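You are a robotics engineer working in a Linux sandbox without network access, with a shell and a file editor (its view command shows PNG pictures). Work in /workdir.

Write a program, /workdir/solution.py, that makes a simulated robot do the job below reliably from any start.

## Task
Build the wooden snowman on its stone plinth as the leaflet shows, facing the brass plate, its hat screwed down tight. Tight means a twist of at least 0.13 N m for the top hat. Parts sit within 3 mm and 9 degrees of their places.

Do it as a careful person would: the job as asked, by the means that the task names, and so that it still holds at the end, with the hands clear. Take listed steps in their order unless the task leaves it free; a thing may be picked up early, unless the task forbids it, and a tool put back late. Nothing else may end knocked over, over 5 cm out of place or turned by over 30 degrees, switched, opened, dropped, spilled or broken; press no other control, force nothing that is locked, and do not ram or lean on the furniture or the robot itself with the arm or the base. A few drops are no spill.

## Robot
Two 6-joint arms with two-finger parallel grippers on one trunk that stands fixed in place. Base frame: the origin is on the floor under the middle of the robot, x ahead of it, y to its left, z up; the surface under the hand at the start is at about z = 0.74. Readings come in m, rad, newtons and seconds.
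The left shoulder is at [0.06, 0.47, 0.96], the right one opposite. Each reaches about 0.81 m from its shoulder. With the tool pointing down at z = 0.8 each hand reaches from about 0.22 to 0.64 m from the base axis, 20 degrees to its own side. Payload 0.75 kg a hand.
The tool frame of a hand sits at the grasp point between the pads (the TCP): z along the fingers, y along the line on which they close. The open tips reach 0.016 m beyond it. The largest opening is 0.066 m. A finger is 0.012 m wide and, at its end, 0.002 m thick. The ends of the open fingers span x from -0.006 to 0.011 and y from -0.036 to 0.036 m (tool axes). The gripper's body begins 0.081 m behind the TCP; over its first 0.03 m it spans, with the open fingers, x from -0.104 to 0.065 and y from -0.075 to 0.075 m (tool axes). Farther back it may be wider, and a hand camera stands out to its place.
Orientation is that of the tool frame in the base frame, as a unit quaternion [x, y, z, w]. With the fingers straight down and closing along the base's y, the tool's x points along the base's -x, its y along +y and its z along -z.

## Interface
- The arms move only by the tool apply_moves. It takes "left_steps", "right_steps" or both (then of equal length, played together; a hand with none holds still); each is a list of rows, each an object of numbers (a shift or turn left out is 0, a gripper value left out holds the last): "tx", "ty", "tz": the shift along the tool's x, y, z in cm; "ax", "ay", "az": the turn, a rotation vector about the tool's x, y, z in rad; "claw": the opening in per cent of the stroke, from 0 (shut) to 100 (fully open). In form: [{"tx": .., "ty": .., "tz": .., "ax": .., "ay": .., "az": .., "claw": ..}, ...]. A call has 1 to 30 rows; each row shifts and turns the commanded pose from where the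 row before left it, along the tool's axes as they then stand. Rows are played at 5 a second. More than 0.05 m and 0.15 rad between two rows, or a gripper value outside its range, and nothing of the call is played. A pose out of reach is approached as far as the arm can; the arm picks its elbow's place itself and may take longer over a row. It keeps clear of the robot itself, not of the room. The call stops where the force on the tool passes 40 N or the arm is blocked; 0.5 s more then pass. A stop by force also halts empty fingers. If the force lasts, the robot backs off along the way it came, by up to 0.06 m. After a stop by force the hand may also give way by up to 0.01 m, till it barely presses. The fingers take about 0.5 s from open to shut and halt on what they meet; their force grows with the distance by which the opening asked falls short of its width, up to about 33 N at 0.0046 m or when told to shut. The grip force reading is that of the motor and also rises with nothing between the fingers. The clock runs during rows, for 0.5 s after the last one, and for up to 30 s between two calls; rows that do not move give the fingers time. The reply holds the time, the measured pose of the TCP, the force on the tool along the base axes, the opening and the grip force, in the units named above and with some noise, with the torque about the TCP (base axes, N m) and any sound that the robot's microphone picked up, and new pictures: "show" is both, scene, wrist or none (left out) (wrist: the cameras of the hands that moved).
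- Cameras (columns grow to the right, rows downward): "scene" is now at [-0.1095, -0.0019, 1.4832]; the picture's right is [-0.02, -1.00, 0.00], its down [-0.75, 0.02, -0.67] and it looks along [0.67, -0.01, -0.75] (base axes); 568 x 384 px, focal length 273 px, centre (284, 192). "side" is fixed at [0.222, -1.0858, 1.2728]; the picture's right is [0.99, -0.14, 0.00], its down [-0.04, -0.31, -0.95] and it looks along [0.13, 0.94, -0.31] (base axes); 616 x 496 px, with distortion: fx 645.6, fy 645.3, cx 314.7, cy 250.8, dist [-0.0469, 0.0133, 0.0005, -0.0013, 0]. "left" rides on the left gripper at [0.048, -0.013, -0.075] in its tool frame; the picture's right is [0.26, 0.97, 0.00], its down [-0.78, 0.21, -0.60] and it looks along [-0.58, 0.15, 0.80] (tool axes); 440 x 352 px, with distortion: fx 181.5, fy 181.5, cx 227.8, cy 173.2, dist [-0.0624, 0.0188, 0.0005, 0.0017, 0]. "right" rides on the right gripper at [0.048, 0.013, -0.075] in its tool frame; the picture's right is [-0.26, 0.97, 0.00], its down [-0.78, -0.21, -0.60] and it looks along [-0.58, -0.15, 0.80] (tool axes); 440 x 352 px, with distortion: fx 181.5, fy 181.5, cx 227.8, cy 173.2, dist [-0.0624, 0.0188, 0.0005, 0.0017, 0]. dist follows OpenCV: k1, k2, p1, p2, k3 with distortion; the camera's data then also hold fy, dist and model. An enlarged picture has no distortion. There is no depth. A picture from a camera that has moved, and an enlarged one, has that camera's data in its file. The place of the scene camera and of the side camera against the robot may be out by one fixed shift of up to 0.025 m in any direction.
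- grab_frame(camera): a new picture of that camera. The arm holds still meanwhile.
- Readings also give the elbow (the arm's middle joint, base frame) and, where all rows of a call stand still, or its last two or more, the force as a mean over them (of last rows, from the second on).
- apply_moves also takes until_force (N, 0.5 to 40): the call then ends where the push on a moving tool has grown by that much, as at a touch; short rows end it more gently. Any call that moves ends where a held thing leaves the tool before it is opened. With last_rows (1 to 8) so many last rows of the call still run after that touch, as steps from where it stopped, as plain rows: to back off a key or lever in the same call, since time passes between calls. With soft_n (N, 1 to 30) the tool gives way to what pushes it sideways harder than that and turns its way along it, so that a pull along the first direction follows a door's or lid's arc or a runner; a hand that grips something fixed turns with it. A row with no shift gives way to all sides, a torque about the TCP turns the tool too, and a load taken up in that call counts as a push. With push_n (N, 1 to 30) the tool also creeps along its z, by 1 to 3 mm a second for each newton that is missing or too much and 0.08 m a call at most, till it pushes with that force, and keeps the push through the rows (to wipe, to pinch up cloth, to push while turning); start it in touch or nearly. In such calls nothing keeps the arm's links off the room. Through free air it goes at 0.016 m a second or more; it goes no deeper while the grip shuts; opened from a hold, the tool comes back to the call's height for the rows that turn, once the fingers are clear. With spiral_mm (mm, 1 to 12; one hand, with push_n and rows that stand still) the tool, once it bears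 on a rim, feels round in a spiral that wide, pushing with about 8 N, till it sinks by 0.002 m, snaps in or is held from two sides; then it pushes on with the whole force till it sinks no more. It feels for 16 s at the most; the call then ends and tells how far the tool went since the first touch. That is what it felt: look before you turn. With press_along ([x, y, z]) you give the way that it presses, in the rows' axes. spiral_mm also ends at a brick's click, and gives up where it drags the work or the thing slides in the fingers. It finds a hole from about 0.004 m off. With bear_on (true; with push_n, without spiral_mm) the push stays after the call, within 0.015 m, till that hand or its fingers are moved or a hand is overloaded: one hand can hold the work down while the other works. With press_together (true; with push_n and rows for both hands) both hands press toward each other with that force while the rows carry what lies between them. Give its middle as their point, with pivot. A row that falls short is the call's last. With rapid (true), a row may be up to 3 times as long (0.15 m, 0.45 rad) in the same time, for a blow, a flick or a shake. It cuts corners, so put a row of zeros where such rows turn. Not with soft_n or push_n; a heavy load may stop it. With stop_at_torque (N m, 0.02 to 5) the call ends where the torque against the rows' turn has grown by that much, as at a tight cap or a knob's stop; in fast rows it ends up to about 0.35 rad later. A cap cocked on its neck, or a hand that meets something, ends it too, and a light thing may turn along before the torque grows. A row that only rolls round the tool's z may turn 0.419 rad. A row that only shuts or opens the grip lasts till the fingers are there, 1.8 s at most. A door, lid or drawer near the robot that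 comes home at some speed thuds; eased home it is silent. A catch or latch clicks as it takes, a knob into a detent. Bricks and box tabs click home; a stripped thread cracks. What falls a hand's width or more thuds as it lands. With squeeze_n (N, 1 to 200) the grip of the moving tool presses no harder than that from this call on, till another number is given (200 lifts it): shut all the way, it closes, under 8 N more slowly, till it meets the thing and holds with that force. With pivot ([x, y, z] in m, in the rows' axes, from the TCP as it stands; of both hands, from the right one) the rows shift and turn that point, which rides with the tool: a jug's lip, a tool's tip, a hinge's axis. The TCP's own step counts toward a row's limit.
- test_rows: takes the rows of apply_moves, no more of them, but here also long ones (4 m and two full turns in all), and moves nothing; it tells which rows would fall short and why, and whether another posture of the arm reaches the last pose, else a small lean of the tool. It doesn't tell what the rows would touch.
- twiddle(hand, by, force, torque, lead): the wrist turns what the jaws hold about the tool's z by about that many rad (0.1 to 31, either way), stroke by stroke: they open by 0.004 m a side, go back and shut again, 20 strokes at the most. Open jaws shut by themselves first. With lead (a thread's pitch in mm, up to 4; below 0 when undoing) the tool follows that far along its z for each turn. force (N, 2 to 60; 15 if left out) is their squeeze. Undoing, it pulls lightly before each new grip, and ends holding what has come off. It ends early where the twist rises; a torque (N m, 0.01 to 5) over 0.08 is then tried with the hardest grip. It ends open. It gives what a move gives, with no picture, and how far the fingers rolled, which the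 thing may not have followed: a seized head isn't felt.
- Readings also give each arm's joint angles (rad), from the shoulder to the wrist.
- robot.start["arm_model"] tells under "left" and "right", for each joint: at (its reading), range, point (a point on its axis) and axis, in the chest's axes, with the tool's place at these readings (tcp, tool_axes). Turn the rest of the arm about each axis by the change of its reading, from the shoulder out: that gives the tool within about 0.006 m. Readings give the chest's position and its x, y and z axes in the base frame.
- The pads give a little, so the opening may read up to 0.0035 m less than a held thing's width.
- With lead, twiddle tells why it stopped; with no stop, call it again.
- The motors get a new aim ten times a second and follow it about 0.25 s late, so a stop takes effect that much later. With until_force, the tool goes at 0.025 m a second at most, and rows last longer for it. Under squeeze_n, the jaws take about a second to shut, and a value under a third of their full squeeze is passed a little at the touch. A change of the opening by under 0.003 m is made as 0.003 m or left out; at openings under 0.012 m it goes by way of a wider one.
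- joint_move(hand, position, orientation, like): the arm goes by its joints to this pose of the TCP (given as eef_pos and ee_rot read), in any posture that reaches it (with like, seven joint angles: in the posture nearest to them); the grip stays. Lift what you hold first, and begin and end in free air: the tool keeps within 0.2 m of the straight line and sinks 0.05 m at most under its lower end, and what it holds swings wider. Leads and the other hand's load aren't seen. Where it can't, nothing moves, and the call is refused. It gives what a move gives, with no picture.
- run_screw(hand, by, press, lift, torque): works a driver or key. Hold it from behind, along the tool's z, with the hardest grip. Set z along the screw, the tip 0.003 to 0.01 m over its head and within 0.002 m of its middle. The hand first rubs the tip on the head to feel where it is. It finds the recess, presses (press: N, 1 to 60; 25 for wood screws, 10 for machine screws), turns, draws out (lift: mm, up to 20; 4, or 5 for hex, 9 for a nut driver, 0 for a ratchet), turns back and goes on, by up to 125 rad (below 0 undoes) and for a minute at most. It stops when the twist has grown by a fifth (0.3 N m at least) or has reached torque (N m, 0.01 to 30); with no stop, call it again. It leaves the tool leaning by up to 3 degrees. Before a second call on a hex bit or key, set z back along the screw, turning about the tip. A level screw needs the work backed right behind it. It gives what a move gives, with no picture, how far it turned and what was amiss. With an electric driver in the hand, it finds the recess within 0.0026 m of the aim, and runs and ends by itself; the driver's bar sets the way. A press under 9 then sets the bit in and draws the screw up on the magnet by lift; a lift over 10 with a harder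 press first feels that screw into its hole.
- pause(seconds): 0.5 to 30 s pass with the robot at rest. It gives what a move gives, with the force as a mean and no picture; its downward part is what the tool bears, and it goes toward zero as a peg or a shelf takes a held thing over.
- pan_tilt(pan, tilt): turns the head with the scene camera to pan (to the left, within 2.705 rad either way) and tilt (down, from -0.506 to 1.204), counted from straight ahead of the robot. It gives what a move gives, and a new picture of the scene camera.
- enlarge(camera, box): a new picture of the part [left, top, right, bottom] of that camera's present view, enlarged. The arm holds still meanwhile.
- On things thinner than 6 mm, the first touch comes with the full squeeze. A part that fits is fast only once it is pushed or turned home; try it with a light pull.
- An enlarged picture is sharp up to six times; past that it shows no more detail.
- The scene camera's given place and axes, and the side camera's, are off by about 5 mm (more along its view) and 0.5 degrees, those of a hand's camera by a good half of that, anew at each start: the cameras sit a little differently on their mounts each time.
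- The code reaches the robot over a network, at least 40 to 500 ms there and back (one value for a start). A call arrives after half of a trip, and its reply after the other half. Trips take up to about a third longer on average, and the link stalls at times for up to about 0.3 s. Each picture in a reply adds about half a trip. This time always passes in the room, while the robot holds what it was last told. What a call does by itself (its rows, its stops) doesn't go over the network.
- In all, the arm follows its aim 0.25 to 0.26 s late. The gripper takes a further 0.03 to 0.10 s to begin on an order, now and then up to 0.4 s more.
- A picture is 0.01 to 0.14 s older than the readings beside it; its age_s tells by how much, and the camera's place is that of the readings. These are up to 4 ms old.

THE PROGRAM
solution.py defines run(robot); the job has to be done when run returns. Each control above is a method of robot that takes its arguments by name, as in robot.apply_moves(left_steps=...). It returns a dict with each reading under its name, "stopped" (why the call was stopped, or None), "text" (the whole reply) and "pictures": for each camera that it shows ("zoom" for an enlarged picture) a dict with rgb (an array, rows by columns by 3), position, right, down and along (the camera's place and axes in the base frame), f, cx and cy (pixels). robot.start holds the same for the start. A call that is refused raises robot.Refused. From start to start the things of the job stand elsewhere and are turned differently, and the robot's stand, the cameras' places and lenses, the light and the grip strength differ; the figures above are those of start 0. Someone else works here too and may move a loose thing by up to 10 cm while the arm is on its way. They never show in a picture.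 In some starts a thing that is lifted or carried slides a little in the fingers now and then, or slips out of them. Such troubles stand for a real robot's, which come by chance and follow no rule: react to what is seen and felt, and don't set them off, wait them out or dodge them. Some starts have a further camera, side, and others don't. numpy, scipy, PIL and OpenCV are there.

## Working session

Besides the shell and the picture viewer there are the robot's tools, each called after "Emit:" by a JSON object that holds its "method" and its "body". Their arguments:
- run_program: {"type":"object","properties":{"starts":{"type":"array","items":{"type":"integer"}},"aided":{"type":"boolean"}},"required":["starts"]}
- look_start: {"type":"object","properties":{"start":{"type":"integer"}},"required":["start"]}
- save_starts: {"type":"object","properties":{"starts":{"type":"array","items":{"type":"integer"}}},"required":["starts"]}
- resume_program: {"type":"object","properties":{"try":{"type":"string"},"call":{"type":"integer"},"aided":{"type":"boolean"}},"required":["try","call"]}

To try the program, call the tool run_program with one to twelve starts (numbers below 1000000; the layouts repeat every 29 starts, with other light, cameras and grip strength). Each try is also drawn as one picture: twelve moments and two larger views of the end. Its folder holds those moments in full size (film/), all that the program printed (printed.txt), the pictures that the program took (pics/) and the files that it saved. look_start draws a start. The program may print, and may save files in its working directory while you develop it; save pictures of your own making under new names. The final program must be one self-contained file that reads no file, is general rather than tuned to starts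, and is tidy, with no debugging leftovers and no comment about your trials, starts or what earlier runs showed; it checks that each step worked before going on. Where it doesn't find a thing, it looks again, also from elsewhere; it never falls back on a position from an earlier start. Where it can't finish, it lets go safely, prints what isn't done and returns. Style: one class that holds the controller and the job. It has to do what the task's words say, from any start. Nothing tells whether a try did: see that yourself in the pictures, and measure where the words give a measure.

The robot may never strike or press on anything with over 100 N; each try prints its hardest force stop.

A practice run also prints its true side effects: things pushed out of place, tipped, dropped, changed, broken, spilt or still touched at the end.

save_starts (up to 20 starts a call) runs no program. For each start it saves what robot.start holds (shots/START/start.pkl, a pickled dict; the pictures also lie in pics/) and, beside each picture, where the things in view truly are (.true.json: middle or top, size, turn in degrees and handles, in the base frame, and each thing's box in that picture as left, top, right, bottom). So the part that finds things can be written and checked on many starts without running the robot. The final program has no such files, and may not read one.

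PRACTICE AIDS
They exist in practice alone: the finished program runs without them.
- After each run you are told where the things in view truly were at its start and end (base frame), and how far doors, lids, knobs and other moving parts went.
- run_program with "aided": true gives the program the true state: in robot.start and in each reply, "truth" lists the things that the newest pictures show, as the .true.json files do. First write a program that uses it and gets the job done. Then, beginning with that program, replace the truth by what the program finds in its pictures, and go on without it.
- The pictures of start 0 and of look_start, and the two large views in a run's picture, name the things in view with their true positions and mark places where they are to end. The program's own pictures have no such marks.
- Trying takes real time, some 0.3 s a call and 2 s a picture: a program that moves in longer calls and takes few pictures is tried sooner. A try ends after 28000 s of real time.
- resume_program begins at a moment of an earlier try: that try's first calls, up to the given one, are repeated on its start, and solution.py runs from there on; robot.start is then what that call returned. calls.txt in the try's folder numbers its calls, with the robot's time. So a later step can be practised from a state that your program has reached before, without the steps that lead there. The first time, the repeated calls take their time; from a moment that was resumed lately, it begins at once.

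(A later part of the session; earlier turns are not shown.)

```bash
cd /workdir && cat src/j_hands.py src/k_job.py
```

```text
    # ------------------------------------------------------------ taking and fitting parts

    def approach(self, arm, thing, grip):
        """Brings the open fingers before a part, and then nearly around it."""
        self.use(arm)
        self.claw(arm, opening(grip.width))
        self.travel(arm, self.solve(arm, world(thing) @ grip.tool @ shift(-Z * STANDOFF)))
        self.look(arm, thing)
        off = twist(arm.hand.frame, world(thing) @ grip.tool @ shift(-Z * STANDOFF))
        print('approach', off / np.repeat([DEG, MM], 3))  #D
        if np.linalg.norm(off[:3]) > 20 * DEG or np.linalg.norm(off[3:]) > 20 * MM:
            raise Trouble(f'the {thing.name} lies otherwise than it did')
        self.glide(arm, world(thing) @ grip.tool @ shift(-Z * 18 * MM))
        self.look(arm, thing)

    def shut_on(self, arm, thing, grip, squeeze):
        """Steers the open fingers to their place on a part and shuts them."""
        for _ in range(4):
            off = twist(arm.hand.frame, world(thing) @ grip.tool)
            if np.abs(off[3:]).max() < 1 * MM and np.abs(off[:3]).max() < 1.5 * DEG:
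                break
            self.glide(arm, world(thing) @ grip.tool)
            self.look(arm, thing)
        off = twist(arm.hand.frame, world(thing) @ grip.tool)
        print('take off', _, off[:3] / DEG, off[3:] / MM)  #D
        if np.abs(off[3:]).max() > 4 * MM:
            raise Trouble(f'the fingers do not get around the {thing.name}')
        self.claw(arm, 0, squeeze)
        print('width', arm.width, grip.width)  #D
        if abs(arm.width - grip.width + 1 * MM) > 4 * MM:
            raise Trouble(f'the {thing.name} is not in the fingers')

    def grasp(self, arm, thing, grip):
        """Takes hold of a part where it is. One that sits in another is held lightly."""
        self.approach(arm, thing, grip)
        self.shut_on(arm, thing, grip, LIGHT if thing.bed else FIRM)
        arm.place = Record(base=thing.parent, seat=thing.frame, entry=thing.bed)
        thing.girth = arm.width
        self.hold(arm, thing)
        if not arm.place.entry:
            thing.anchor = shift(-Y * carry(thing.frame, grip.tool[:3, 3])[1]) @ thing.frame

    def lift(self, arm):
        """Lifts the held part, or draws it out of its hole in short steps and sees that the holder stays behind."""
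        thing, source = arm.held, arm.place
        first, before = self.seat(source), thing.frame
        if source.entry:
            height, stride = twist(first, world(thing))[5], (4 if source.entry < .04 else 30) * MM
            for _ in range(12):
                if height > source.entry - 5 * MM:
                    break
                aim = min(height + stride, source.entry - 3 * MM)
                self.play(arm, self.line(arm, first @ shift(Z * aim) @ inverse(thing.frame), 4 * MM))
                source.base.spread = source.base.spread + source.base.sway / 16
                off = self.watch(arm, source, twist(first, world(thing))[5] < source.entry - 1.5 * MM)
                height = off[5]
                print('draw', aim, off / np.repeat([DEG, MM], 3), twist(first, self.seat(source)) / np.repeat([DEG, MM], 3))  #D
            else:
                raise Trouble(f'the {thing.name} sticks in the {source.base.name}')
            self.claw(arm, 0)
            self.glide(arm, first @ shift(Z * (source.entry + 2 * HOVER)) @ inverse(thing.frame), 6 * MM)
        else:
            self.glide(arm, shift(Z * 2 * HOVER) @ arm.hand.frame, 6 * MM)
        arm.place = None
        self.look(arm, thing, focus=carry(world(thing), thing.skin))
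        print('in hand', twist(before, thing.frame) / np.repeat([DEG, MM], 3), arm.width)  #D

    def steer(self, arm, place, height, aside=np.zeros(3), guided=False):
        """Moves the held part to a height over its seat, and gives how far from there it is then seen."""
        base, free = place.base, height > place.entry
        tool = self.seat(place, height) @ shift(aside) @ inverse(arm.held.frame)
        (self.follow if free else self.play)(arm, self.line(arm, tool, (12 if free else 5) * MM))
        if not free and base and base.name in PARTS:
            base.spread = base.spread + doubt(1.5 * Z, .1)
        off = self.watch(arm, place, guided) - np.r_[0, 0, 0, aside]
        print('steer', round(height / MM, 1), off / np.repeat([DEG, MM], 3), aside[:2] / MM, round(heading(base.frame) / DEG, 1) if base else '')  #D
        return off

    def line_up(self, arm, place, height, aside, tolerance, tries):
        """Brings the held part nearer and nearer to a point just over a height, till it is within the tolerance."""
        for count, hover in enumerate((4, 3, 2.5, 2, 2, 2)):
            off = self.steer(arm, place, height + hover * MM, aside)
            if count + 1 >= tries and np.hypot(*off[3:5]) < tolerance and np.abs(off[:3]).max() < 2 * DEG:
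                break
        return off

    def poke(self, arm, place, aside):
        """Lines the held part up just over its hole or post and pushes gently. Tells whether it went in."""
        snug = PARTS[arm.held.name].snug
        mouth = place.entry if snug else place.entry - STUD
        if not snug:
            self.line_up(arm, place, place.entry, aside, 1.3 * MM, 1)
        off = self.line_up(arm, place, mouth, aside, (.6 if snug else 1) * MM, 1 + snug)
        lead = 2.8 * MM
        for _ in range(7):
            before, off = off, self.steer(arm, place, off[5] - lead, aside)
            if off[5] < max(mouth - 4.3 * MM, 2 * MM):
                return True
            if off[5] > before[5] - 1 * MM:
                if off[5] > mouth - 1.2 * MM or lead > 6 * MM:
                    break
                lead += 2.5 * MM
        return False

    def hover(self, arm, place):
        """Looks at the held part from well over its hole or post. Tells whether a peg has swung in the fingers."""
        self.watch(arm, place, False)
        return PARTS[arm.held.name].peg > 0 and self.find_tip(arm)

    def enter(self, arm, place):
        """Brings the held part to its hole or post and pokes, a little elsewhere each time, till it goes in.
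        A peg that is stopped stands on the rim, which tells its tip's distance from the camera."""
        thing, item, mends = arm.held, PARTS[arm.held.name], []
        for height in (place.entry + STANDOFF, place.entry + 12 * MM):
            tool = self.seat(place, height) @ inverse(thing.frame)
            if height < place.entry + STANDOFF or self.roomy(arm, tool, 15 * MM):
                self.travel(arm, self.solve(arm, tool))
                self.look(arm, thing)
        arm.place = place
        if not place.entry:
            return
        if item.peg:
            self.hover(arm, place)
        for poke in POKES[:12 if item.peg else 6 if item.snug else 3]:
            ray = unit(carry(inverse(self.seat(place, place.entry)), world(arm.camera)[:3, 3]))
            mend = np.clip(np.median(mends or [0]), -2.5 * MM, 2.5 * MM)
            if self.poke(arm, place, np.dot(poke - (mend, 0), [unit(ray * (1, 1, 0)), unit(np.cross(Z, ray))])):
                return
            stopped = inverse(self.seat(place)) @ arm.hand.frame
            rise = place.entry + 12 * MM - (stopped @ thing.frame)[2, 3]
            self.play(arm, self.line(arm, self.seat(place, rise) @ stopped))
            self.hover(arm, place)
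            if item.peg and ray[2] > .4:
                mends.append((place.entry - .4 * MM - (stopped @ thing.frame)[2, 3]) * np.hypot(*ray[:2]) / ray[2])
            print('MEND', np.divide(mends, MM))  #D
        thing.askew = not item.peg
        raise Trouble(f'the {thing.name} does not go in')

    def push_home(self, arm, place):
        """Pushes the held part down to its seat, harder while it doesn't move."""
        thing, snug = arm.held, PARTS[arm.held.name].snug
        if snug and place.entry:
            self.claw(arm, 0, LIGHT)
        height, push = twist(self.seat(place), world(thing))[5], 1 * MM
        for _ in range(12):
            aim = max(height - (6 if snug else 40) * MM, place.drop)
            before, height = height, self.steer(arm, place, aim - push, guided=place.entry > 0)[5]
            if height < place.drop + .5 * MM + push / 2 or push > 6 * MM:
                break
            push += 2 * MM * (height > (before + aim) / 2 or aim == place.drop)
        if place.base and place.base.name in PARTS:
            self.centre(arm, place)

    def centre(self, arm, place):
        """Turns a ball to the middle of its play on the post, by the held peg that sits in it."""
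        ball = place.base
        for _ in range(3):
            off = twist(PARTS[ball.name].seat, ball.frame)[2]
            if abs(off) < 1.5 * DEG:
                break
            self.steer(arm, Record(base=ball, seat=pose(-Z * off) @ place.seat, entry=place.entry), -1 * MM, guided=True)

    def release(self, arm, place):
        """Lets the held part go at a place, backs off and looks how it sits there."""
        thing = arm.held
        self.claw(arm, opening(arm.width))
        arm.held = arm.place = None
        self.lodge(thing, place, (0, 0, 1, 0, 0, PARTS[thing.name].snug))
        if PARTS[thing.name].peg:
            self.settle(thing, place)
        self.glide(arm, arm.hand.frame @ shift(-Z * STANDOFF))
        self.look(arm, thing, focus=np.vstack([carry(world(thing), thing.skin), self.seat(place)[:3, 3] + .03 * spokes(4)]))
        thing.sway = SEATED if place.entry else ON_TABLE
        print('left', twist(place.seat, thing.frame) / np.repeat([DEG, MM], 3))  #D

    def set_down(self, arm):
        """Puts the held part on a free spot of the table, upright if it can stand, where it is then sought anew."""
        thing, finger = arm.held, FINGER_SKIN + Y * arm.width / 2
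        tools = (SPINS[:, None] @ [pose(Y * tilt * DEG) for tilt in range(120, 241, 5)]).reshape(-1, 4, 4)
        lowest = [(tools[:, 2, :3] @ points.T).min(1) - clearance * MM
                  for points, clearance in ((carry(thing.frame, thing.skin), 1), (finger, 3), (PALM_SKIN, 14))]
        tools[:, 2, 3] = TABLE - np.min(lowest, axis=0)
        slant = np.abs(np.arcsin((tools @ thing.frame)[:, 2, 2]) - np.pi / 2 * (thing.kind in STANDS))
        costs = slant / (3 * DEG) + (lowest[0] + tools[:, 2, 3] - TABLE) / MM
        spots, room = self.open_table(thing)
        tools = np.array([shift(spot * (1, 1, 0)) for spot in spots]).reshape(-1, 1, 4, 4) @ tools[costs < costs.min() + 4]
        costs = strain(arm, tools) + costs[costs < costs.min() + 4] - room[:, None] / (20 * MM)
        for tool in tools.reshape(-1, 4, 4)[np.argsort(costs, axis=None)[:900:3]]:
            above, back = shift(Z * 25 * MM) @ tool, tool @ shift(-Z * STANDOFF)
            if crowding([tool, above, back], opening(arm.width), self.solids(but=thing)) < 1 and strain(arm, above) < np.inf:
                self.use(arm)
                self.travel(arm, self.solve(arm, above))
                self.look(arm)
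                self.play(arm, self.line(arm, tool, 6 * MM))
                self.claw(arm, opening(arm.width))
                self.lose(thing)
                return self.glide(arm, back)
        raise Trouble(f'no room to put the {thing.name} down')

    def adjust(self, thing):
        """Grips a part that has entered its place, and turns and pushes it home."""
        holds, solids, goal = PARTS[thing.name].grips, self.solids(but=thing), self.goal(thing)
        place = Record(base=goal.base, seat=goal.seat @ SPINS[self.misfit(thing)[1]], entry=goal.entry, drop=0.0)
        costs = [grip_costs(arm, holds, world(thing), Z * 0, solids)[0] + [hold.costs for hold in holds]
                 + grip_costs(arm, holds, self.seat(place), Z * 0, solids)[0] for arm in self.arms]
        if np.min(costs) == np.inf:
            raise Trouble(f'no grip to set the {thing.name} right')
        which, row, spin = cheapest(costs)
        arm = self.arms[which]
        self.grasp(arm, thing, Record(tool=holds[row].tools[spin], width=holds[row].width))
        self.push_home(arm, place)
        self.release(arm, place)

    # ------------------------------------------------------------ screwing the hat down

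    def turn_hat(self, arm, hat, start, first, last):
        """Turns the hand along the hat's thread between two clockwise angles from a pose. Gives the twist that it then feels."""
        angles, hold = np.linspace(first, last, 2 + int(abs(last - first) / .125))[1:], inverse(world(hat)) @ start
        turns = np.array([pose(-Z * angle, -Z * PITCH * angle / (2 * np.pi)) for angle in angles])
        self.play(arm, self.solve(arm, world(hat) @ turns @ hold))
        return -arm.torque

    def screw(self, hat):
        """Turns the hat down stroke by stroke with a grip that slips at the end of the thread, and then
        a little further with the hardest grip. It is tight when the twist has risen enough over the idle one."""
        arm, grip, sweep = self.choose_stroke(hat)
        marks = np.linspace(0, sweep - HEAVE, 1 + int(np.ceil((sweep - HEAVE) / 1.5)))
        hat.sway, twists = ON_THREAD, [.04]
        self.approach(arm, hat, grip)
        for _ in range(int(9 * 2 * np.pi / marks[-1])):
            self.shut_on(arm, hat, grip, CLUTCH)
            start, height, tight = arm.hand.frame, self.misfit(hat)[0][5], False
            for first, last in zip(marks, marks[1:]):
                twists.append(self.turn_hat(arm, hat, start, first, last))
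                idle = np.clip(np.median(twists), 0, .08)
                print('   twist', twists[-1], idle)  #D
                if height - PITCH * last / (2 * np.pi) < .8 * MM and twists[-1] > idle + .09:
                    self.claw(arm, 0)
                    rise = max(twists[-1], self.turn_hat(arm, hat, start, last, last + HEAVE)) - idle
                    print('   rise', rise)  #D
                    last, tight = last + HEAVE, rise > TIGHT
                    break
            self.claw(arm, opening(grip.width))
            if tight:
                self.glide(arm, arm.hand.frame @ shift(-Z * STANDOFF))
            else:
                self.turn_hat(arm, hat, start, last, 0)
            hat.spread, hat.parent.spread = hat.spread + ON_THREAD / 4, hat.parent.spread + ON_TABLE / 16
            self.look(arm, hat)
            print('hat', self.misfit(hat)[0] / np.repeat([DEG, MM], 3))  #D
            if tight:
                return
        raise Trouble('the hat does not come tight')

    # ------------------------------------------------------------ the job

    def use(self, arm):
        for other in self.arms:
            if other is not arm:
                self.park(other)

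    def prepare(self):
        """Finds the things, and how far each arm's readings are off."""
        if self.head is None:
            self.survey()
            for arm in self.arms:
                self.calibrate_camera(arm)
        for name in ('plinth', 'block'):
            if self.things[name].lost:
                self.seek_by_hand(self.things[name])
        middle = (world(self.things['plinth'])[:3, 3] + world(self.things['block'])[:3, 3]) / 2
        for arm in self.arms:
            toward = unit((shoulder(arm.side) - middle) * (1, 1, 0))
            for aside, turn in ((.05, 0), (.1, -50)):
                self.vantage(middle + Y * arm.side * aside, unit(Z + .45 * rot(Z * turn * arm.side * DEG) @ toward), .36, [arm])
                self.look(arm)
        offset = np.mean([arm.error[6:] for arm in self.arms], axis=0) * (1, 1, 0)
        print('offset', offset, [arm.error for arm in self.arms])  #D
        for item in [self.head] + [thing for thing in self.known() if thing.parent is None]:
            item.frame = shift(-offset) @ item.frame
        self.bare -= offset
        for arm in self.arms:
            arm.error[6:] -= offset
            arm.hand.frame = self.true_tool(arm, arm.joints)
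        return True

    def seated(self, thing):
        """Whether a part is at its place; the hat may still be up on its thread."""
        off = self.misfit(thing)[0]
        if thing.kind == 'hat' and not self.tight:
            off[5] = max(off[5] - PARTS['hat'].drops[0], 0)
        print('MISFIT', thing.name, off / np.repeat([DEG, MM], 3))  #D
        turn = (4 if thing.kind == 'arm' else 7) * DEG
        return np.linalg.norm(off[:2]) < 7 * DEG and abs(off[2]) < turn and np.linalg.norm(off[3:]) < 2.2 * MM

    def free(self, arm):
        """Takes a hand back from where its work has failed; with its part, unless that has slipped home or out."""
        thing, place = arm.held, arm.place
        if thing and place and twist(self.seat(place), world(thing))[5] < place.entry - 6 * MM and self.slipped(arm):
            self.release(arm, place)
        elif thing and arm.width < 3 * MM:
            print('DROPPED', thing.name)  #D
            self.lose(thing)
        elif thing and place:
            arm.place = None
            self.play(arm, self.line(arm, self.seat(place, place.entry + 2 * HOVER) @ inverse(thing.frame), 4 * MM))
        if not arm.held and self.room(arm, arm.joints, self.solids()) < 15 * MM:
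            self.claw(arm, opening(arm.width))
            self.glide(arm, arm.hand.frame @ shift(-Z * STANDOFF))

    def recover(self):
        """Frees the hands after a step has failed, and sees anew where everything is.
        A part that was missed is allowed more sway, and at last given up for lost."""
        for arm in self.arms:
            self.free(arm)
            if arm.held and (arm.held.askew or arm.held.misses > 3):
                self.set_down(arm)
        for thing in self.known():
            if thing.misses > 3:
                self.lose(thing)
            elif thing.misses and thing.parent:
                thing.sway = thing.sway * 2.5
        self.survey()

    def slipped(self, arm):
        return arm.width < arm.held.girth - 4 * MM

    def advance(self, thing):
        """Takes the next step toward having a part at its place. Tells whether it is there."""
        holder = next((arm for arm in self.arms if arm.held is thing), None)
        lost = [other for other in self.things.values() if other.lost and other.kind != 'leaflet']
        if any(other.amiss for other in self.known() if other.parent is None):
            self.survey()
        elif thing.amiss and not holder:
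            self.inspect(thing)
        elif lost:
            self.seek_by_hand(lost[0])
        elif holder:
            place = self.choose_place(holder)
            self.enter(holder, place)
            self.push_home(holder, place)
            thing.sake = None
            self.release(holder, place)
        elif not self.entered(thing):
            self.inspect(thing)
            arm, grip = self.choose_grip(thing)
            self.grasp(arm, thing, grip)
            self.lift(arm)
        elif not self.seated(thing):
            self.adjust(thing)
        elif thing.kind == 'hat' and not self.tight:
            self.screw(thing)
            self.tight = True
        else:
            return True
        return False

    def persist(self, step, *arguments):
        """Repeats a step till it tells that its work is done, and starts afresh when it fails."""
        failures = []
        for _ in range(30):
            try:
                if self.shaken:
                    self.recover()
                self.shaken = False
                if step(*arguments):
                    return
            except (Trouble, ValueError, self.robot.Refused) as trouble:
                print(f'Starting afresh: {trouble}.')
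                print(traceback.format_exc() if not isinstance(trouble, Trouble) else '')  #D
                self.shaken, failures = True, failures + [trouble]
                if len(failures) > 7:
                    break
        raise Trouble(failures[-1] if failures else 'the work does not get on')

    def shunt(self, thing):
        """Takes the next step toward moving a part out of the way. Tells whether that is done."""
        return not thing.sake or self.advance(thing)

    def mount(self, name):
        self.persist(self.advance, self.things[name])

    def confirm(self, thing):
        """Looks at a mitten again, which other work may have jostled, and sets it right. Tells whether it was."""
        thing.spread = thing.spread + doubt(8 * Z)
        self.inspect(thing)
        if self.seated(thing):
            return True
        self.mount(thing.name)
        return False

    def build(self):
        self.persist(self.prepare)
        *snowman, tree, broom = PARTS
        for name in snowman:
            for thing in self.known():
                mover = thing.name in PARTS and thing.parent is None and self.choose_mover(thing)
                if mover:
                    self.persist(self.shunt, mover)
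            self.mount(name)
            self.dump(name)  #D
        for name in sorted((tree, broom), key=lambda name: -self.direct_cost(self.things[name])):
            self.mount(name)
            self.dump(name)  #D
        for name in ('left arm', 'right arm'):
            self.persist(self.confirm, self.things[name])
        for name in PARTS:
            self.mount(name)

    def withdraw(self):
        """Lays down whatever the hands still hold, and parks them. Tells that this is done."""
        for arm in self.arms:
            self.free(arm)
            if arm.held:
                self.set_down(arm)
        for arm in self.arms:
            self.park(arm)
        return True

    def work(self):
        """Does the job as far as it can, takes the hands clear, and says what is left."""
        for stage in (self.build, lambda: self.persist(self.withdraw)):
            try:
                self.shaken = False
                stage()
            except Trouble as trouble:
                print(f'Giving up: {trouble}.')
        known = [thing.name for thing in self.known()]
        left = [f'the {name} is not at its place' for name in PARTS if name not in known or not self.seated(self.things[name])]
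        left += [] if self.tight else ['the hat is not screwed tight']
        print('Not done: ' + '; '.join(left) + '.' if left else 'The snowman is built and its hat is tight.')


def run(robot):
    Builder(robot).work()
```

```bash
cd /workdir && cat src/i_plan.py src/f_plan.py src/c_parts.py
```

```text
    # ------------------------------------------------------------ choosing the way for a part

    def add(self, name):
        """Enters a thing: a trimming at its home on the block, any other as yet to be found."""
        kind, home = (PARTS[name].kind, PARTS[name].home) if name in PARTS else (name, None)
        thing = self.things[name] = body(np.eye(4), name=name, kind=kind, shape=SHAPES[kind], skin=skin(SHAPES[kind], 6 * MM))
        thing.lost, thing.askew, thing.sake, thing.misses = home is None, False, None, 0
        if home:
            thing.frame = home.mouth @ shift(-Z * home.depth)
            thing.parent, thing.bed = self.things[home.host], home.depth
            thing.sway, thing.spread = SEATED, doubt((2, 2, 2 * (kind == 'earmuffs')), .5)

    def attach(self, thing, parent, sway, bed=0.0):
        """Lets a thing ride on a hand or another thing, or lie on the table, from where it is now.
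        `sway` is how it may shift there, and `bed` how deep it sits in its parent."""
        thing.frame = world(thing) if parent is None else inverse(world(parent)) @ world(thing)
        thing.parent, thing.sway, thing.spread, thing.bed, thing.trust = parent, sway, sway / 16, bed, 1

    def lose(self, thing):
        self.attach(thing, None, ON_TABLE)
        thing.lost, thing.amiss, thing.askew, thing.misses = True, False, False, 0
        for arm in self.arms:
            if arm.held is thing:
                arm.held = arm.place = None

    def hold(self, arm, thing):
        """Lets a part ride in the fingers. One camera tells a slim part's distance badly, so it is trusted little."""
        self.attach(thing, arm.hand, about(inverse(world(thing)) @ arm.hand.frame, IN_FINGERS))
        arm.held, thing.anchor, thing.trust = thing, thing.frame, .02 if PARTS[thing.name].peg else 1

    def lodge(self, thing, place, free):
        """Lets a part ride at a place, with those of its deviations from the seat that are free there."""
        self.attach(thing, place.base, IN_HOLE if place.entry else ON_TABLE, place.entry)
        thing.frame = moved(place.seat, twist(place.seat, thing.frame) * free)

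    def settle(self, thing, place):
        """Lets a peg sink to the floor of an upright hole, or droop by its play in a slanting one."""
        down, middle = -world(thing)[2, :3], shift(Z * place.entry / 2)
        if down[2] < -.9:
            thing.frame = thing.frame @ shift(-Z * twist(place.seat, thing.frame)[5] / 2)
        else:
            thing.frame = thing.frame @ middle @ pose(unit(np.cross(Z, down)) * DROOP) @ inverse(middle)
            thing.spread = thing.sway = doubt((.4, .4, 3), (.1, .1, 1.5))

    def seat(self, place, height=0.0):
        return (place.seat if place.base is None else world(place.base) @ place.seat) @ shift(Z * height)

    def goal(self, thing):
        """A part's seat on the plinth; `ahead` is the cost that remains after each turn of it there."""
        item = PARTS[thing.name]
        seat = inverse(PARTS[item.host].seat) @ item.seat if item.host in PARTS else item.seat
        return Record(base=self.things[item.host], seat=seat, entry=item.entry, drops=item.drops, final=True,
                      ahead=np.where(np.arange(ROUND) % (ROUND // item.turns), np.inf, 0))

    def misfit(self, thing):
        """How a part lies against the nearest of its right poses on the plinth, as a twist; and that pose."""
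        item = PARTS[thing.name]
        seats = world(self.things['plinth']) @ item.seat @ SPINS[::ROUND // item.turns]
        offs = np.array([twist(seat, world(thing)) for seat in seats])
        turn = np.linalg.norm(offs[:, :3], axis=1).argmin()
        return offs[turn] * (1, 1, item.turns < ROUND, 1, 1, 1), turn * (ROUND // item.turns)

    def entered(self, thing):
        """Whether a part is on its post or in its hole, though maybe not all the way or turned amiss."""
        off = twist(self.seat(self.goal(thing)), world(thing))
        return np.hypot(*off[3:5]) < 4 * MM and -4 * MM < off[5] < PARTS[thing.name].entry - 2 * MM

    def stopovers(self, thing):
        """Places where a part can wait for a new grip: empty holes for a peg, else free spots on the table."""
        item, solids, places = PARTS[thing.name], self.solids(but=thing), []
        for hole in UPRIGHT_HOLES + [item.home] * (thing.kind == 'nose') if item.peg else ():
            base, entry = self.things[hole.host], min(hole.depth, item.peg)
            if gaps(carry(world(base) @ hole.mouth, [Z * 5 * MM]), solids)[0] > 2 * MM:
                places.append(Record(base=base, seat=hole.mouth @ shift(-Z * entry), entry=entry))
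        if not item.peg:
            places = [Record(base=None, seat=standing(thing.kind, *spot), entry=0.0) for spot in self.free_spots(thing)]
        return [Record(**vars(place), drops=(min(place.entry, 2 * MM),), final=False, ahead=np.full(ROUND, np.inf)) for place in places]

    def open_table(self, thing):
        """The spots of bare table that have room for a part, and how much."""
        room = gaps(self.bare + Z * 15 * MM, self.solids(but=thing)[len(TRUNK):], .1)
        return self.bare[room > 45 * MM], room[room > 45 * MM]

    def free_spots(self, thing):
        """The roomiest spots of bare table to the left, in the middle and to the right."""
        spots, room = self.open_table(thing)
        return sorted({tuple(spots[np.argmax(room - .3 * np.linalg.norm(spots[:, :2] - middle, axis=1)), :2])
                       for middle in ((.36, .22), (.3, 0), (.45, 0), (.36, -.22)) if len(spots)})

    def leave_costs(self, arm, holds, place, solids):
        frame = self.seat(place)
        return grip_costs(arm, holds, frame, frame[:3, 2] * (place.entry + HOVER), solids, place.drops)

    def take_costs(self, thing, solids, frame=None):
        frame = world(thing) if frame is None else frame
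        run = frame[:3, 2] * (thing.bed + HOVER) if thing.bed else Z * HOVER
        return np.array([grip_costs(arm, PARTS[thing.name].grips, frame, run, solids)[0] for arm in self.arms])

    def later_cost(self, thing, moves):
        """The cost of taking a part when its turn has come, if some things are first moved to other poses."""
        frames = {other.name: world(other) for other in self.known()}
        for name in itertools.takewhile(lambda name: name != thing.name, PARTS):
            frames[name] = frames['plinth'] @ PARTS[name].seat
        frames.update(moves)
        own = frames.pop(thing.name)
        solids = [s for name, frame in frames.items() for s in solids_at(self.things[name].shape, frame)]
        return self.take_costs(thing, TRUNK + solids, own).min()

    def routes(self, thing, detours):
        """The places where a part can go next, and the cost of bringing it home by each arm, grip and side.
        A part that is moved for the sake of a later grip only goes to a stopover."""
        holds, solids = PARTS[thing.name].grips, self.solids(but=thing)
        places = [self.goal(thing)] + (self.stopovers(thing) if detours else [])
        costs = np.array([[turnings(self.leave_costs(arm, holds, place, solids)[0]) for arm in self.arms] for place in places])

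        def remaining():
            ahead = np.array([place.ahead for place in places])
            return (costs + ahead[:, None, :, None, None]).min((0, 2)) + [hold.costs for hold in holds]

        for _ in range(2):
            rest = remaining()
            for cost, place in zip(costs[1:], places[1:]):
                place.ahead = REGRIP + (cost + rest[:, None]).min((0, 2, 3))
        for place in places if thing.sake else ():
            allowed = place.base is not self.things['plinth']
            place.ahead = place.ahead + (self.later_cost(thing.sake, {thing.name: self.seat(place)}) if allowed else np.inf)
        return places, remaining()

    def way_costs(self, thing):
        """The cost of bringing a part to its seat by each arm, grip and side. Notes the places on its way."""
        taking = self.take_costs(thing, self.solids(but=thing))
        for detours in (bool(thing.sake), True):
            thing.places, rest = self.routes(thing, detours and taking.min() < np.inf)
            if (taking + rest).min() < REGRIP or detours:
                return taking + rest

    def choose_mover(self, thing):
        """What to move now so that a loose part can be taken in its turn: the part itself, which the growing
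        snowman would put out of reach, or a tall trimming that stands before it. None if nothing need be moved."""
        later = self.later_cost(thing, {})
        for mover in (thing, self.things['broom'], self.things['tree']) if later > 2 * REGRIP else ():
            if mover is thing or self.later_cost(thing, {mover.name: np.eye(4)}) < later - REGRIP:
                mover.sake = thing
                if self.way_costs(mover).min() < later + REGRIP:
                    return mover
                mover.sake = None
        return None

    def choose_grip(self, thing):
        """The arm and the grip that bring a part to its seat most easily."""
        holds, costs = PARTS[thing.name].grips, self.way_costs(thing)
        if costs.min() == np.inf:
            raise Trouble(f'no grip for the {thing.name}')
        which, row, spin = cheapest(costs)
        print('PLAN', thing.name, costs.min(), self.arms[which].name, np.degrees(np.arccos(-holds[row].tools[0, 2, 2])), holds[row].width)  #D
        return self.arms[which], Record(tool=holds[row].tools[spin], width=holds[row].width)

    def direct_cost(self, thing):
        """The cost of mounting a part without setting it down on the way."""
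        return (self.take_costs(thing, self.solids(but=thing)) + self.routes(thing, False)[1]).min()

    def choose_place(self, arm):
        """Where the held part goes next, as it now lies in the fingers."""
        thing = arm.held
        hold, solids = Record(tools=SPINS @ inverse(thing.frame), width=arm.width + 1.5 * MM), self.solids(but=thing)
        for _ in range(2):
            costs, drops = np.swapaxes([self.leave_costs(arm, [hold], place, solids) for place in thing.places], 0, 1)[:, :, 0]
            costs += [place.ahead for place in thing.places]
            if costs.min() < np.inf:
                which, turn = cheapest(costs)
                place = thing.places[which]
                print('PLACE', which, turn, costs.min())  #D
                return Record(base=place.base, seat=place.seat @ SPINS[turn], entry=place.entry,
                              drop=drops[which, turn], final=place.final)
            thing.places = self.routes(thing, True)[0]
        raise Trouble(f'no place for the {thing.name}')

    def choose_stroke(self, hat):
        """The arm, the first grip and the clockwise angle of the best stroke for turning the hat."""
        solids, options = self.solids(but=hat), []
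        for arm, hold in itertools.product(self.arms, PARTS['hat'].grips[2:-1]):
            tools = world(hat) @ hold.tools
            costs, joints = strain(arm, tools), joints_for(arm.side, tools)
            costs += [crowding([tool, tool @ shift(-Z * STANDOFF)], opening(hold.width), solids) if cost < np.inf else 0
                      for tool, cost in zip(tools, costs)]
            for first, count in itertools.product(range(ROUND), range(3, 22)):
                spins = first - np.arange(count + 1)
                if np.abs(np.diff(joints[spins], axis=0)).max() < .6:
                    cost = costs[spins].max() + 4 * hold.costs[0] + 12 / count
                    options.append((cost, arm, Record(tool=hold.tools[first], width=hold.width), count * 2 * np.pi / ROUND))
        cost, *stroke = min(options, key=lambda option: option[0], default=[np.inf])
        if cost == np.inf:
            raise Trouble('no hand can turn the hat')
        print('STROKE', cost, stroke[0].name, np.degrees(np.arccos(-stroke[1].tool[2, 2])), stroke[2])  #D
        return stroke



# ---------------------------------------------------------------- choosing grips

HOVER, STANDOFF, WIDEST = 8 * MM, 45 * MM, .066


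def wrist_span(side, tools):
    return np.linalg.norm(tools[..., :3, 3] - HAND * tools[..., :3, 2] - shoulder(side), axis=-1)


def strain(arm, tools):
    """How awkward tool poses are for an arm; infinite where it can't take them.
    Near its full reach, the joints' friction reads as a great force and stops it."""
    joints, span = joints_for(arm.side, tools), wrist_span(arm.side, tools)
    excesses = (span - .5) / .07, (span - arm.reach + .027) / .005, (np.abs(joints[..., 4] - 1.25) - .45) / .4
    return np.where(within(joints, MARGINS) & (span < arm.reach), sum(np.maximum(excess, 0) ** 2 for excess in excesses), np.inf)


def hand_gaps(tool, width, solids):
    """How near the fingers and the rest of a hand come to the solids, and to the table."""
    finger = FINGER_SKIN + Y * width / 2
    fingers, palm = carry(tool, np.vstack([finger, finger * (1, -1, 1)])), carry(tool, PALM_SKIN)
    return (min(gaps(fingers, solids, .02).min(), fingers[:, 2].min() - TABLE + 3 * MM),
            min(gaps(palm, solids, .03).min(), palm[:, 2].min() - TABLE - 8 * MM))


def crowding(tools, width, solids):
    """The cost of a hand's nearness to other things in some poses; infinite where it would touch."""
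    worst = 0.0
    for tool in tools:
        fingers, palm = hand_gaps(tool, width, solids)
        if fingers < 1 * MM or palm < 7 * MM:
            return np.inf
        worst = max(worst, (max(8 * MM - fingers, 0) / (5 * MM)) ** 2 + (max(22 * MM - palm, 0) / (10 * MM)) ** 2)
    return worst


def opening(width):
    return min(width + 14 * MM, WIDEST)


def grip_costs(arm, holds, frame, run, solids, drops=(0,)):
    """For each grip and side of a part that lies at a frame and comes free by the shift `run`: the
    cost of taking or leaving it there, and from how high it would have to be let go."""
    costs, heights = np.full((len(holds), ROUND), np.inf), np.zeros((len(holds), ROUND))
    for row, hold in enumerate(holds):
        seated = frame @ hold.tools
        raised = shift(run) @ seated
        ways = np.array([seated, seated @ shift(-Z * STANDOFF), raised])
        rolls = np.ptp(joints_for(arm.side, ways), axis=0).max(-1)
        reach = np.where(rolls < 1.2, strain(arm, ways).max(0), np.inf)
        for spin in np.flatnonzero(np.isfinite(reach)):
            for drop in drops:
                low = shift(unit(run) * drop) @ seated[spin]
                way = [low, low @ shift(-Z * STANDOFF / 2), low @ shift(-Z * STANDOFF), (low + raised[spin]) / 2]
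                cost = reach[spin] + crowding(way, opening(hold.width), solids) + drop / (12 * MM)
                if cost < costs[row, spin]:
                    costs[row, spin], heights[row, spin] = cost, drop
                elif np.isfinite(cost):
                    break
    return costs, heights


def turnings(costs):
    """Grip costs for each turn of the part about its axis: turns x grips x sides."""
    return np.array([np.roll(costs, -turn, axis=1) for turn in range(ROUND)])


def cheapest(costs):
    return np.unravel_index(np.argmin(costs), np.shape(costs))


# ---------------------------------------------------------------- the kit
# The plinth's frame has its front, with the brass plate, toward -y. A peg's frame lies at its tip.

TABLE = .74
POST, SOCKET = np.array([0, 14, 0]), np.array([68, -34, 30])
ARM_RISE, NOSE_RISE, DROOP, STUD, PITCH = 30, 10, 3 * DEG, 15.5 * MM, 1 * MM


def mirrored(corners):
    return [(-x, z) for x, z in corners[::-1]] + corners


SHAPES = {
    'plinth': shape(
        polyhedron(cuboid((-100, 100), (-65, 65), (0, 30)), 'any', 'any', 2.5),
        polyhedron(np.array(cuboid((-5, 5), (-5, 5), (30, 171)) + cuboid((-3, 3), (-3, 3), (174,))) + POST, 'any'),
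        placed(turned([(2.5, 174), (2.5, 188.5)]), at(POST)),
        *[spot(SOCKET * (side, 1, 1), Z, radius, tint)
          for side in (-1, 1) for radius, tint in ((3, 'dark'), (6.3, 'any'))],
        patch([(-45, -65.5, 6), (45, -65.5, 6), (45, -65.5, 24), (-45, -65.5, 24)], -Y, 'wood', 2)),
    'block': shape(
        polyhedron(cuboid((-65, 65), (-110, 110), (0, 24)), 'wood', 'any', 2.5),
        polyhedron(cuboid((-47, -23), (-92, -72), (24, 58)), 'any'),
        polyhedron(cuboid((-9, 9), (17, 35), (24, 56)), 'any'), placed(turned([(4.5, 56), (4.5, 61)]), at(26 * Y)),
        *[spot((x, y, 24), Z, 3.2, 'dark') for x in (-35, 35) for y in (-25, 80)]),
    'leaflet': shape(polyhedron([(x, y, z) for x in (-210, 210) for y, z in ((-96, 0), (-94, 0), (41, 264))], 'any', None, 4),
                     polyhedron([(x, y, z) for x in (-210, 210) for y, z in ((-93, 0), (96, 0), (43, 262))])),
    'large': shape(ball(29, 26), bore(26), bore(-26)),
    'buttoned': shape(
        ball(24.5, 21.5), bore(21.5), bore(-21.5),
        *[spot(24.3 * bearing(90 * side, ARM_RISE), bearing(90 * side, ARM_RISE), 3.2, 'dark') for side in (-1, 1)],
        *[bead(24.3 * bearing(0, rise), 3.5, 1.7) for rise in (-22, .5, 23)]),
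    'head': shape(
        ball(21, 18), bore(18), bore(-18), spot(20.8 * bearing(0, NOSE_RISE), bearing(0, NOSE_RISE), 2.9, 'dark'),
        *[bead(20.9 * bearing(25.3 * side, 27.6), 2.5, 1.3) for side in (-1, 1)]),
    'scarf': shape(turned([(16.3, -4.5), (18.9, -2.5), (18.9, 2.5), (16.3, 4.5)], 'red'),
                   bore(4.5, 'any'), bore(-4.5, 'any')),
    'hat': shape(turned([(25, 0), (25, 4)], 'dark'), turned([(14.6, 4), (14.95, 10.8)]),
                 turned([(14.95, 10.8), (16, 31.2), (14.9, 32.3)], 'dark'), ribbon(15, 4, 10.8, 'red')),
    'earmuffs': shape(
        arch(mirrored([(12.3, 4), (21, -.2), (25.9, -8)]), mirrored([(12.3, 0), (18.5, -3.2), (22.4, -9.8)]), 10, 'green'),
        *[placed(turned([(11, 21.9), (11, 27.4), (9, 29.5)], 'green'), at((0, 0, -18.1), 90 * side * Y)) for side in (1, -1)],
        bore(4, 'any')),
    'arm': shape(
        turned([(2.2, 0), (2.95, 1), (2.95, 37.2)], 'dark'), turned([(6, 37.2), (6, 42.4)], 'any'), ribbon(6, 37.2, 42.4, 'pale'),
        turned([(4.4, 40.4), (7.05, 47), (7.05, 57.1), (5, 61.75), (1, 64)], 'red'),
        placed(oval(3.05, 5.1, 'red'), at((0, -7.9, 51), 28 * X))),
    'nose': shape(
        turned([(2, 0), (2.7, 1), (2.7, 10)], 'any'),
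        turned([(6.1, 10), (6.4, 12), (5.9, 24), (1.6, 42)], 'red')),
    'broom': shape(
        turned([(2.2, 0), (2.9, 1), (2.9, 84.2)], 'dark'), turned([(5.7, 84.2), (5.7, 87.3)], 'any'),
        turned([(6.45, 87.3), (6.45, 93.9)], 'red'), ribbon(6.45, 87.3, 93.9, 'red'),
        turned([(6.25, 93.9), (10.8, 120.7)], 'any')),
    'tree': shape(
        turned([(2.2, 0), (3, 1), (3, 15)], 'dark'), turned([(6, 15), (6, 23.8)], 'dark'),
        turned([(17, 23.8), (20.8, 26.1), (20.8, 33.4), (12.6, 48.4)], 'green'),
        turned([(13.2, 48.4), (16.2, 50.2), (16.2, 57.3), (9.6, 73)], 'green'),
        turned([(9.3, 73), (11.6, 74.2), (11.6, 81), (.9, 99)], 'green')),
}


ROUND = 24
SPINS = np.array([pose(Z * step * 2 * np.pi / ROUND) for step in range(ROUND)])


def grips(height, width, leans, depth=8, best=15, cost=0.0, spins=range(ROUND), aside=0):
    """Ways to pinch a part's axis at a height, `depth` beyond the TCP, from each side of it.

    A lean tips the tool from along the axis (0) so that its camera looks at the part's lower end."""
    barred = np.where(np.isin(range(ROUND), spins), 0, np.inf)
    return [Record(tools=SPINS @ at((aside, 0, height), -lean * Y) @ at((3, 0, depth), 180 * Y), width=width * MM,
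                   point=Z * height * MM, costs=barred + cost + ((lean - best) / 35) ** 2) for lean in leans]


def part(kind, holds, seat, entry, turns=1, home=None, peg=0, host='plinth', drops=(0,)):
    """A part's grips, its seat on the plinth and how far it runs in there, how many turns about its axis
    look alike, a trimming's home on the block, its peg's length, and from how high it may be let go."""
    return Record(kind=kind, grips=holds, seat=seat, entry=entry * MM, turns=turns, home=home, peg=peg * MM,
                  host=host, drops=np.multiply(drops, MM), snug=peg > 0 or kind == 'hat')


def hole(mouth, depth, host='block'):
    return Record(mouth=mouth, depth=depth * MM, host=host)


def arm_part(side):
    seat = at(POST + 103.5 * Z + 11.5 * bearing(90 * side, ARM_RISE), side * (90 - ARM_RISE) * Y)
    return part('arm', grips(52, 14, range(-10, 71, 10), best=25), seat, 13, 1, hole(at((35 * side, -25, 24)), 12), 37,
                'buttoned ball')


PARTS = {
    'large ball': part('large', grips(0, 58, range(0, 56, 5), best=30), at(POST + 56 * Z), 158.5, 4,
                       drops=range(0, 60, 8)),
    'buttoned ball': part('buttoned', grips(0, 49, range(-30, 51, 10)), at(POST + 103.5 * Z), 106.5),
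    'scarf': part('scarf', grips(0, 37.8, range(-20, 41, 10), 13, best=5), at(POST + 129.5 * Z), 63.5, 4),
    'head': part('head', grips(0, 42, range(-30, 51, 10)), at(POST + 152 * Z), 54.5),
    'nose': part('nose', grips(20, 12.4, range(-10, 101, 10), 9, best=30),
                 at(POST + 152 * Z + 10.8 * bearing(0, NOSE_RISE), (90 - NOSE_RISE) * X), 10, ROUND,
                 hole(at((-35, -92.3, 47.8), 90 * X), 9), 10, 'head'),
    'left arm': arm_part(1),
    'right arm': arm_part(-1),
    'earmuffs': part('earmuffs', grips(-17, 57, range(-20, 61, 10), 9, spins=(6, 18))
                     + grips(-1, 20, range(-10, 61, 10), 11, 30, 1, (0, 12), -18)
                     + grips(-17, 22, range(20, 81, 10), 10, 40, 1.5, (0, 12), -25.5),
                     at(POST + 170 * Z), 18.5, 2, hole(at((0, 26, 61)), 5)),
    'hat': part('hat', grips(20, 30.5, range(-30, 41, 5), 6, best=0, aside=-1), at(POST + 174 * Z), 14.5, ROUND,
                drops=(4.5,)),
    'tree': part('tree', grips(77.5, 23.2, range(-10, 81, 10), best=35) + grips(54, 32.4, range(-10, 81, 10), best=35),
                 at(SOCKET - 15 * Z), 15, ROUND, hole(at((35, 80, 24)), 15), 15, drops=(2,)),
    'broom': part('broom', grips(90.8, 13, range(20, 101, 10), best=40) + grips(90.8, 13, range(-90, -49, 10), best=-70, cost=3),
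                  at(SOCKET * (-1, 1, 1) - 18 * Z), 18, ROUND, hole(at((-35, 80, 24)), 18), 84, drops=(2,)),
}
UPRIGHT_HOLES = [PARTS[name].home for name in ('left arm', 'right arm', 'tree', 'broom')] + [
    hole(at(SOCKET * (side, 1, 1)), 18, 'plinth') for side in (1, -1)]
STANDS = {'plinth': 2, 'block': 0, 'leaflet': 0, 'large': 26, 'buttoned': 21.5, 'head': 18, 'scarf': 4.5, 'hat': 0,
          'earmuffs': 29.1}


def standing(kind, x, y, turn=0.0):
    """The pose of a thing that stands upright on the table."""
    return pose(Z * turn, (x, y, TABLE + STANDS[kind] * MM))


# ---------------------------------------------------------------- the hand

PINCH = np.array([3, 0, 8]) * MM
FINGER = [(16, -.8, 8.9, 0, 2), (-25, -15.1, 17.6, 3.8, 18.5), (-50, -25, 29, 6, 27), (-81, -25, 22, 6, 27)]


def finger_corners(levels):
    return [(x, y, z) for z, back, front, inner, outer in levels for x in (back, front) for y in (inner, outer)]


def both_fingers(piece, width):
    """A finger and its mirror image, so far apart."""
    return shape(*[placed(piece, np.diag([1, side, 1, 1]) @ shift(Y * width / 2)) for side in (1, -1)])


FINGER_TIP = polyhedron(finger_corners(FINGER[:2]), 'dark', spacing=.5)
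FINGER_TIP.edges = FINGER_TIP.edges[FINGER_TIP.edges[:, 2] > -23 * MM]
WHOLE_FINGER = shape(*[polyhedron(finger_corners(FINGER[i:i + 2])) for i in range(3)])
PALM = shape(polyhedron(cuboid((-37, 37), (-75, 75), (-135, -81))),
             polyhedron(cuboid((-104, -37), (-35, 35), (-135, -81))),
             polyhedron(cuboid((37, 65), (-26, 26), (-111, -65))),
             polyhedron(cuboid((-40, 40), (-40, 40), (-240, -135))))
FINGER_SKIN, PALM_SKIN = skin(WHOLE_FINGER, 5 * MM), skin(PALM, 15 * MM)
```

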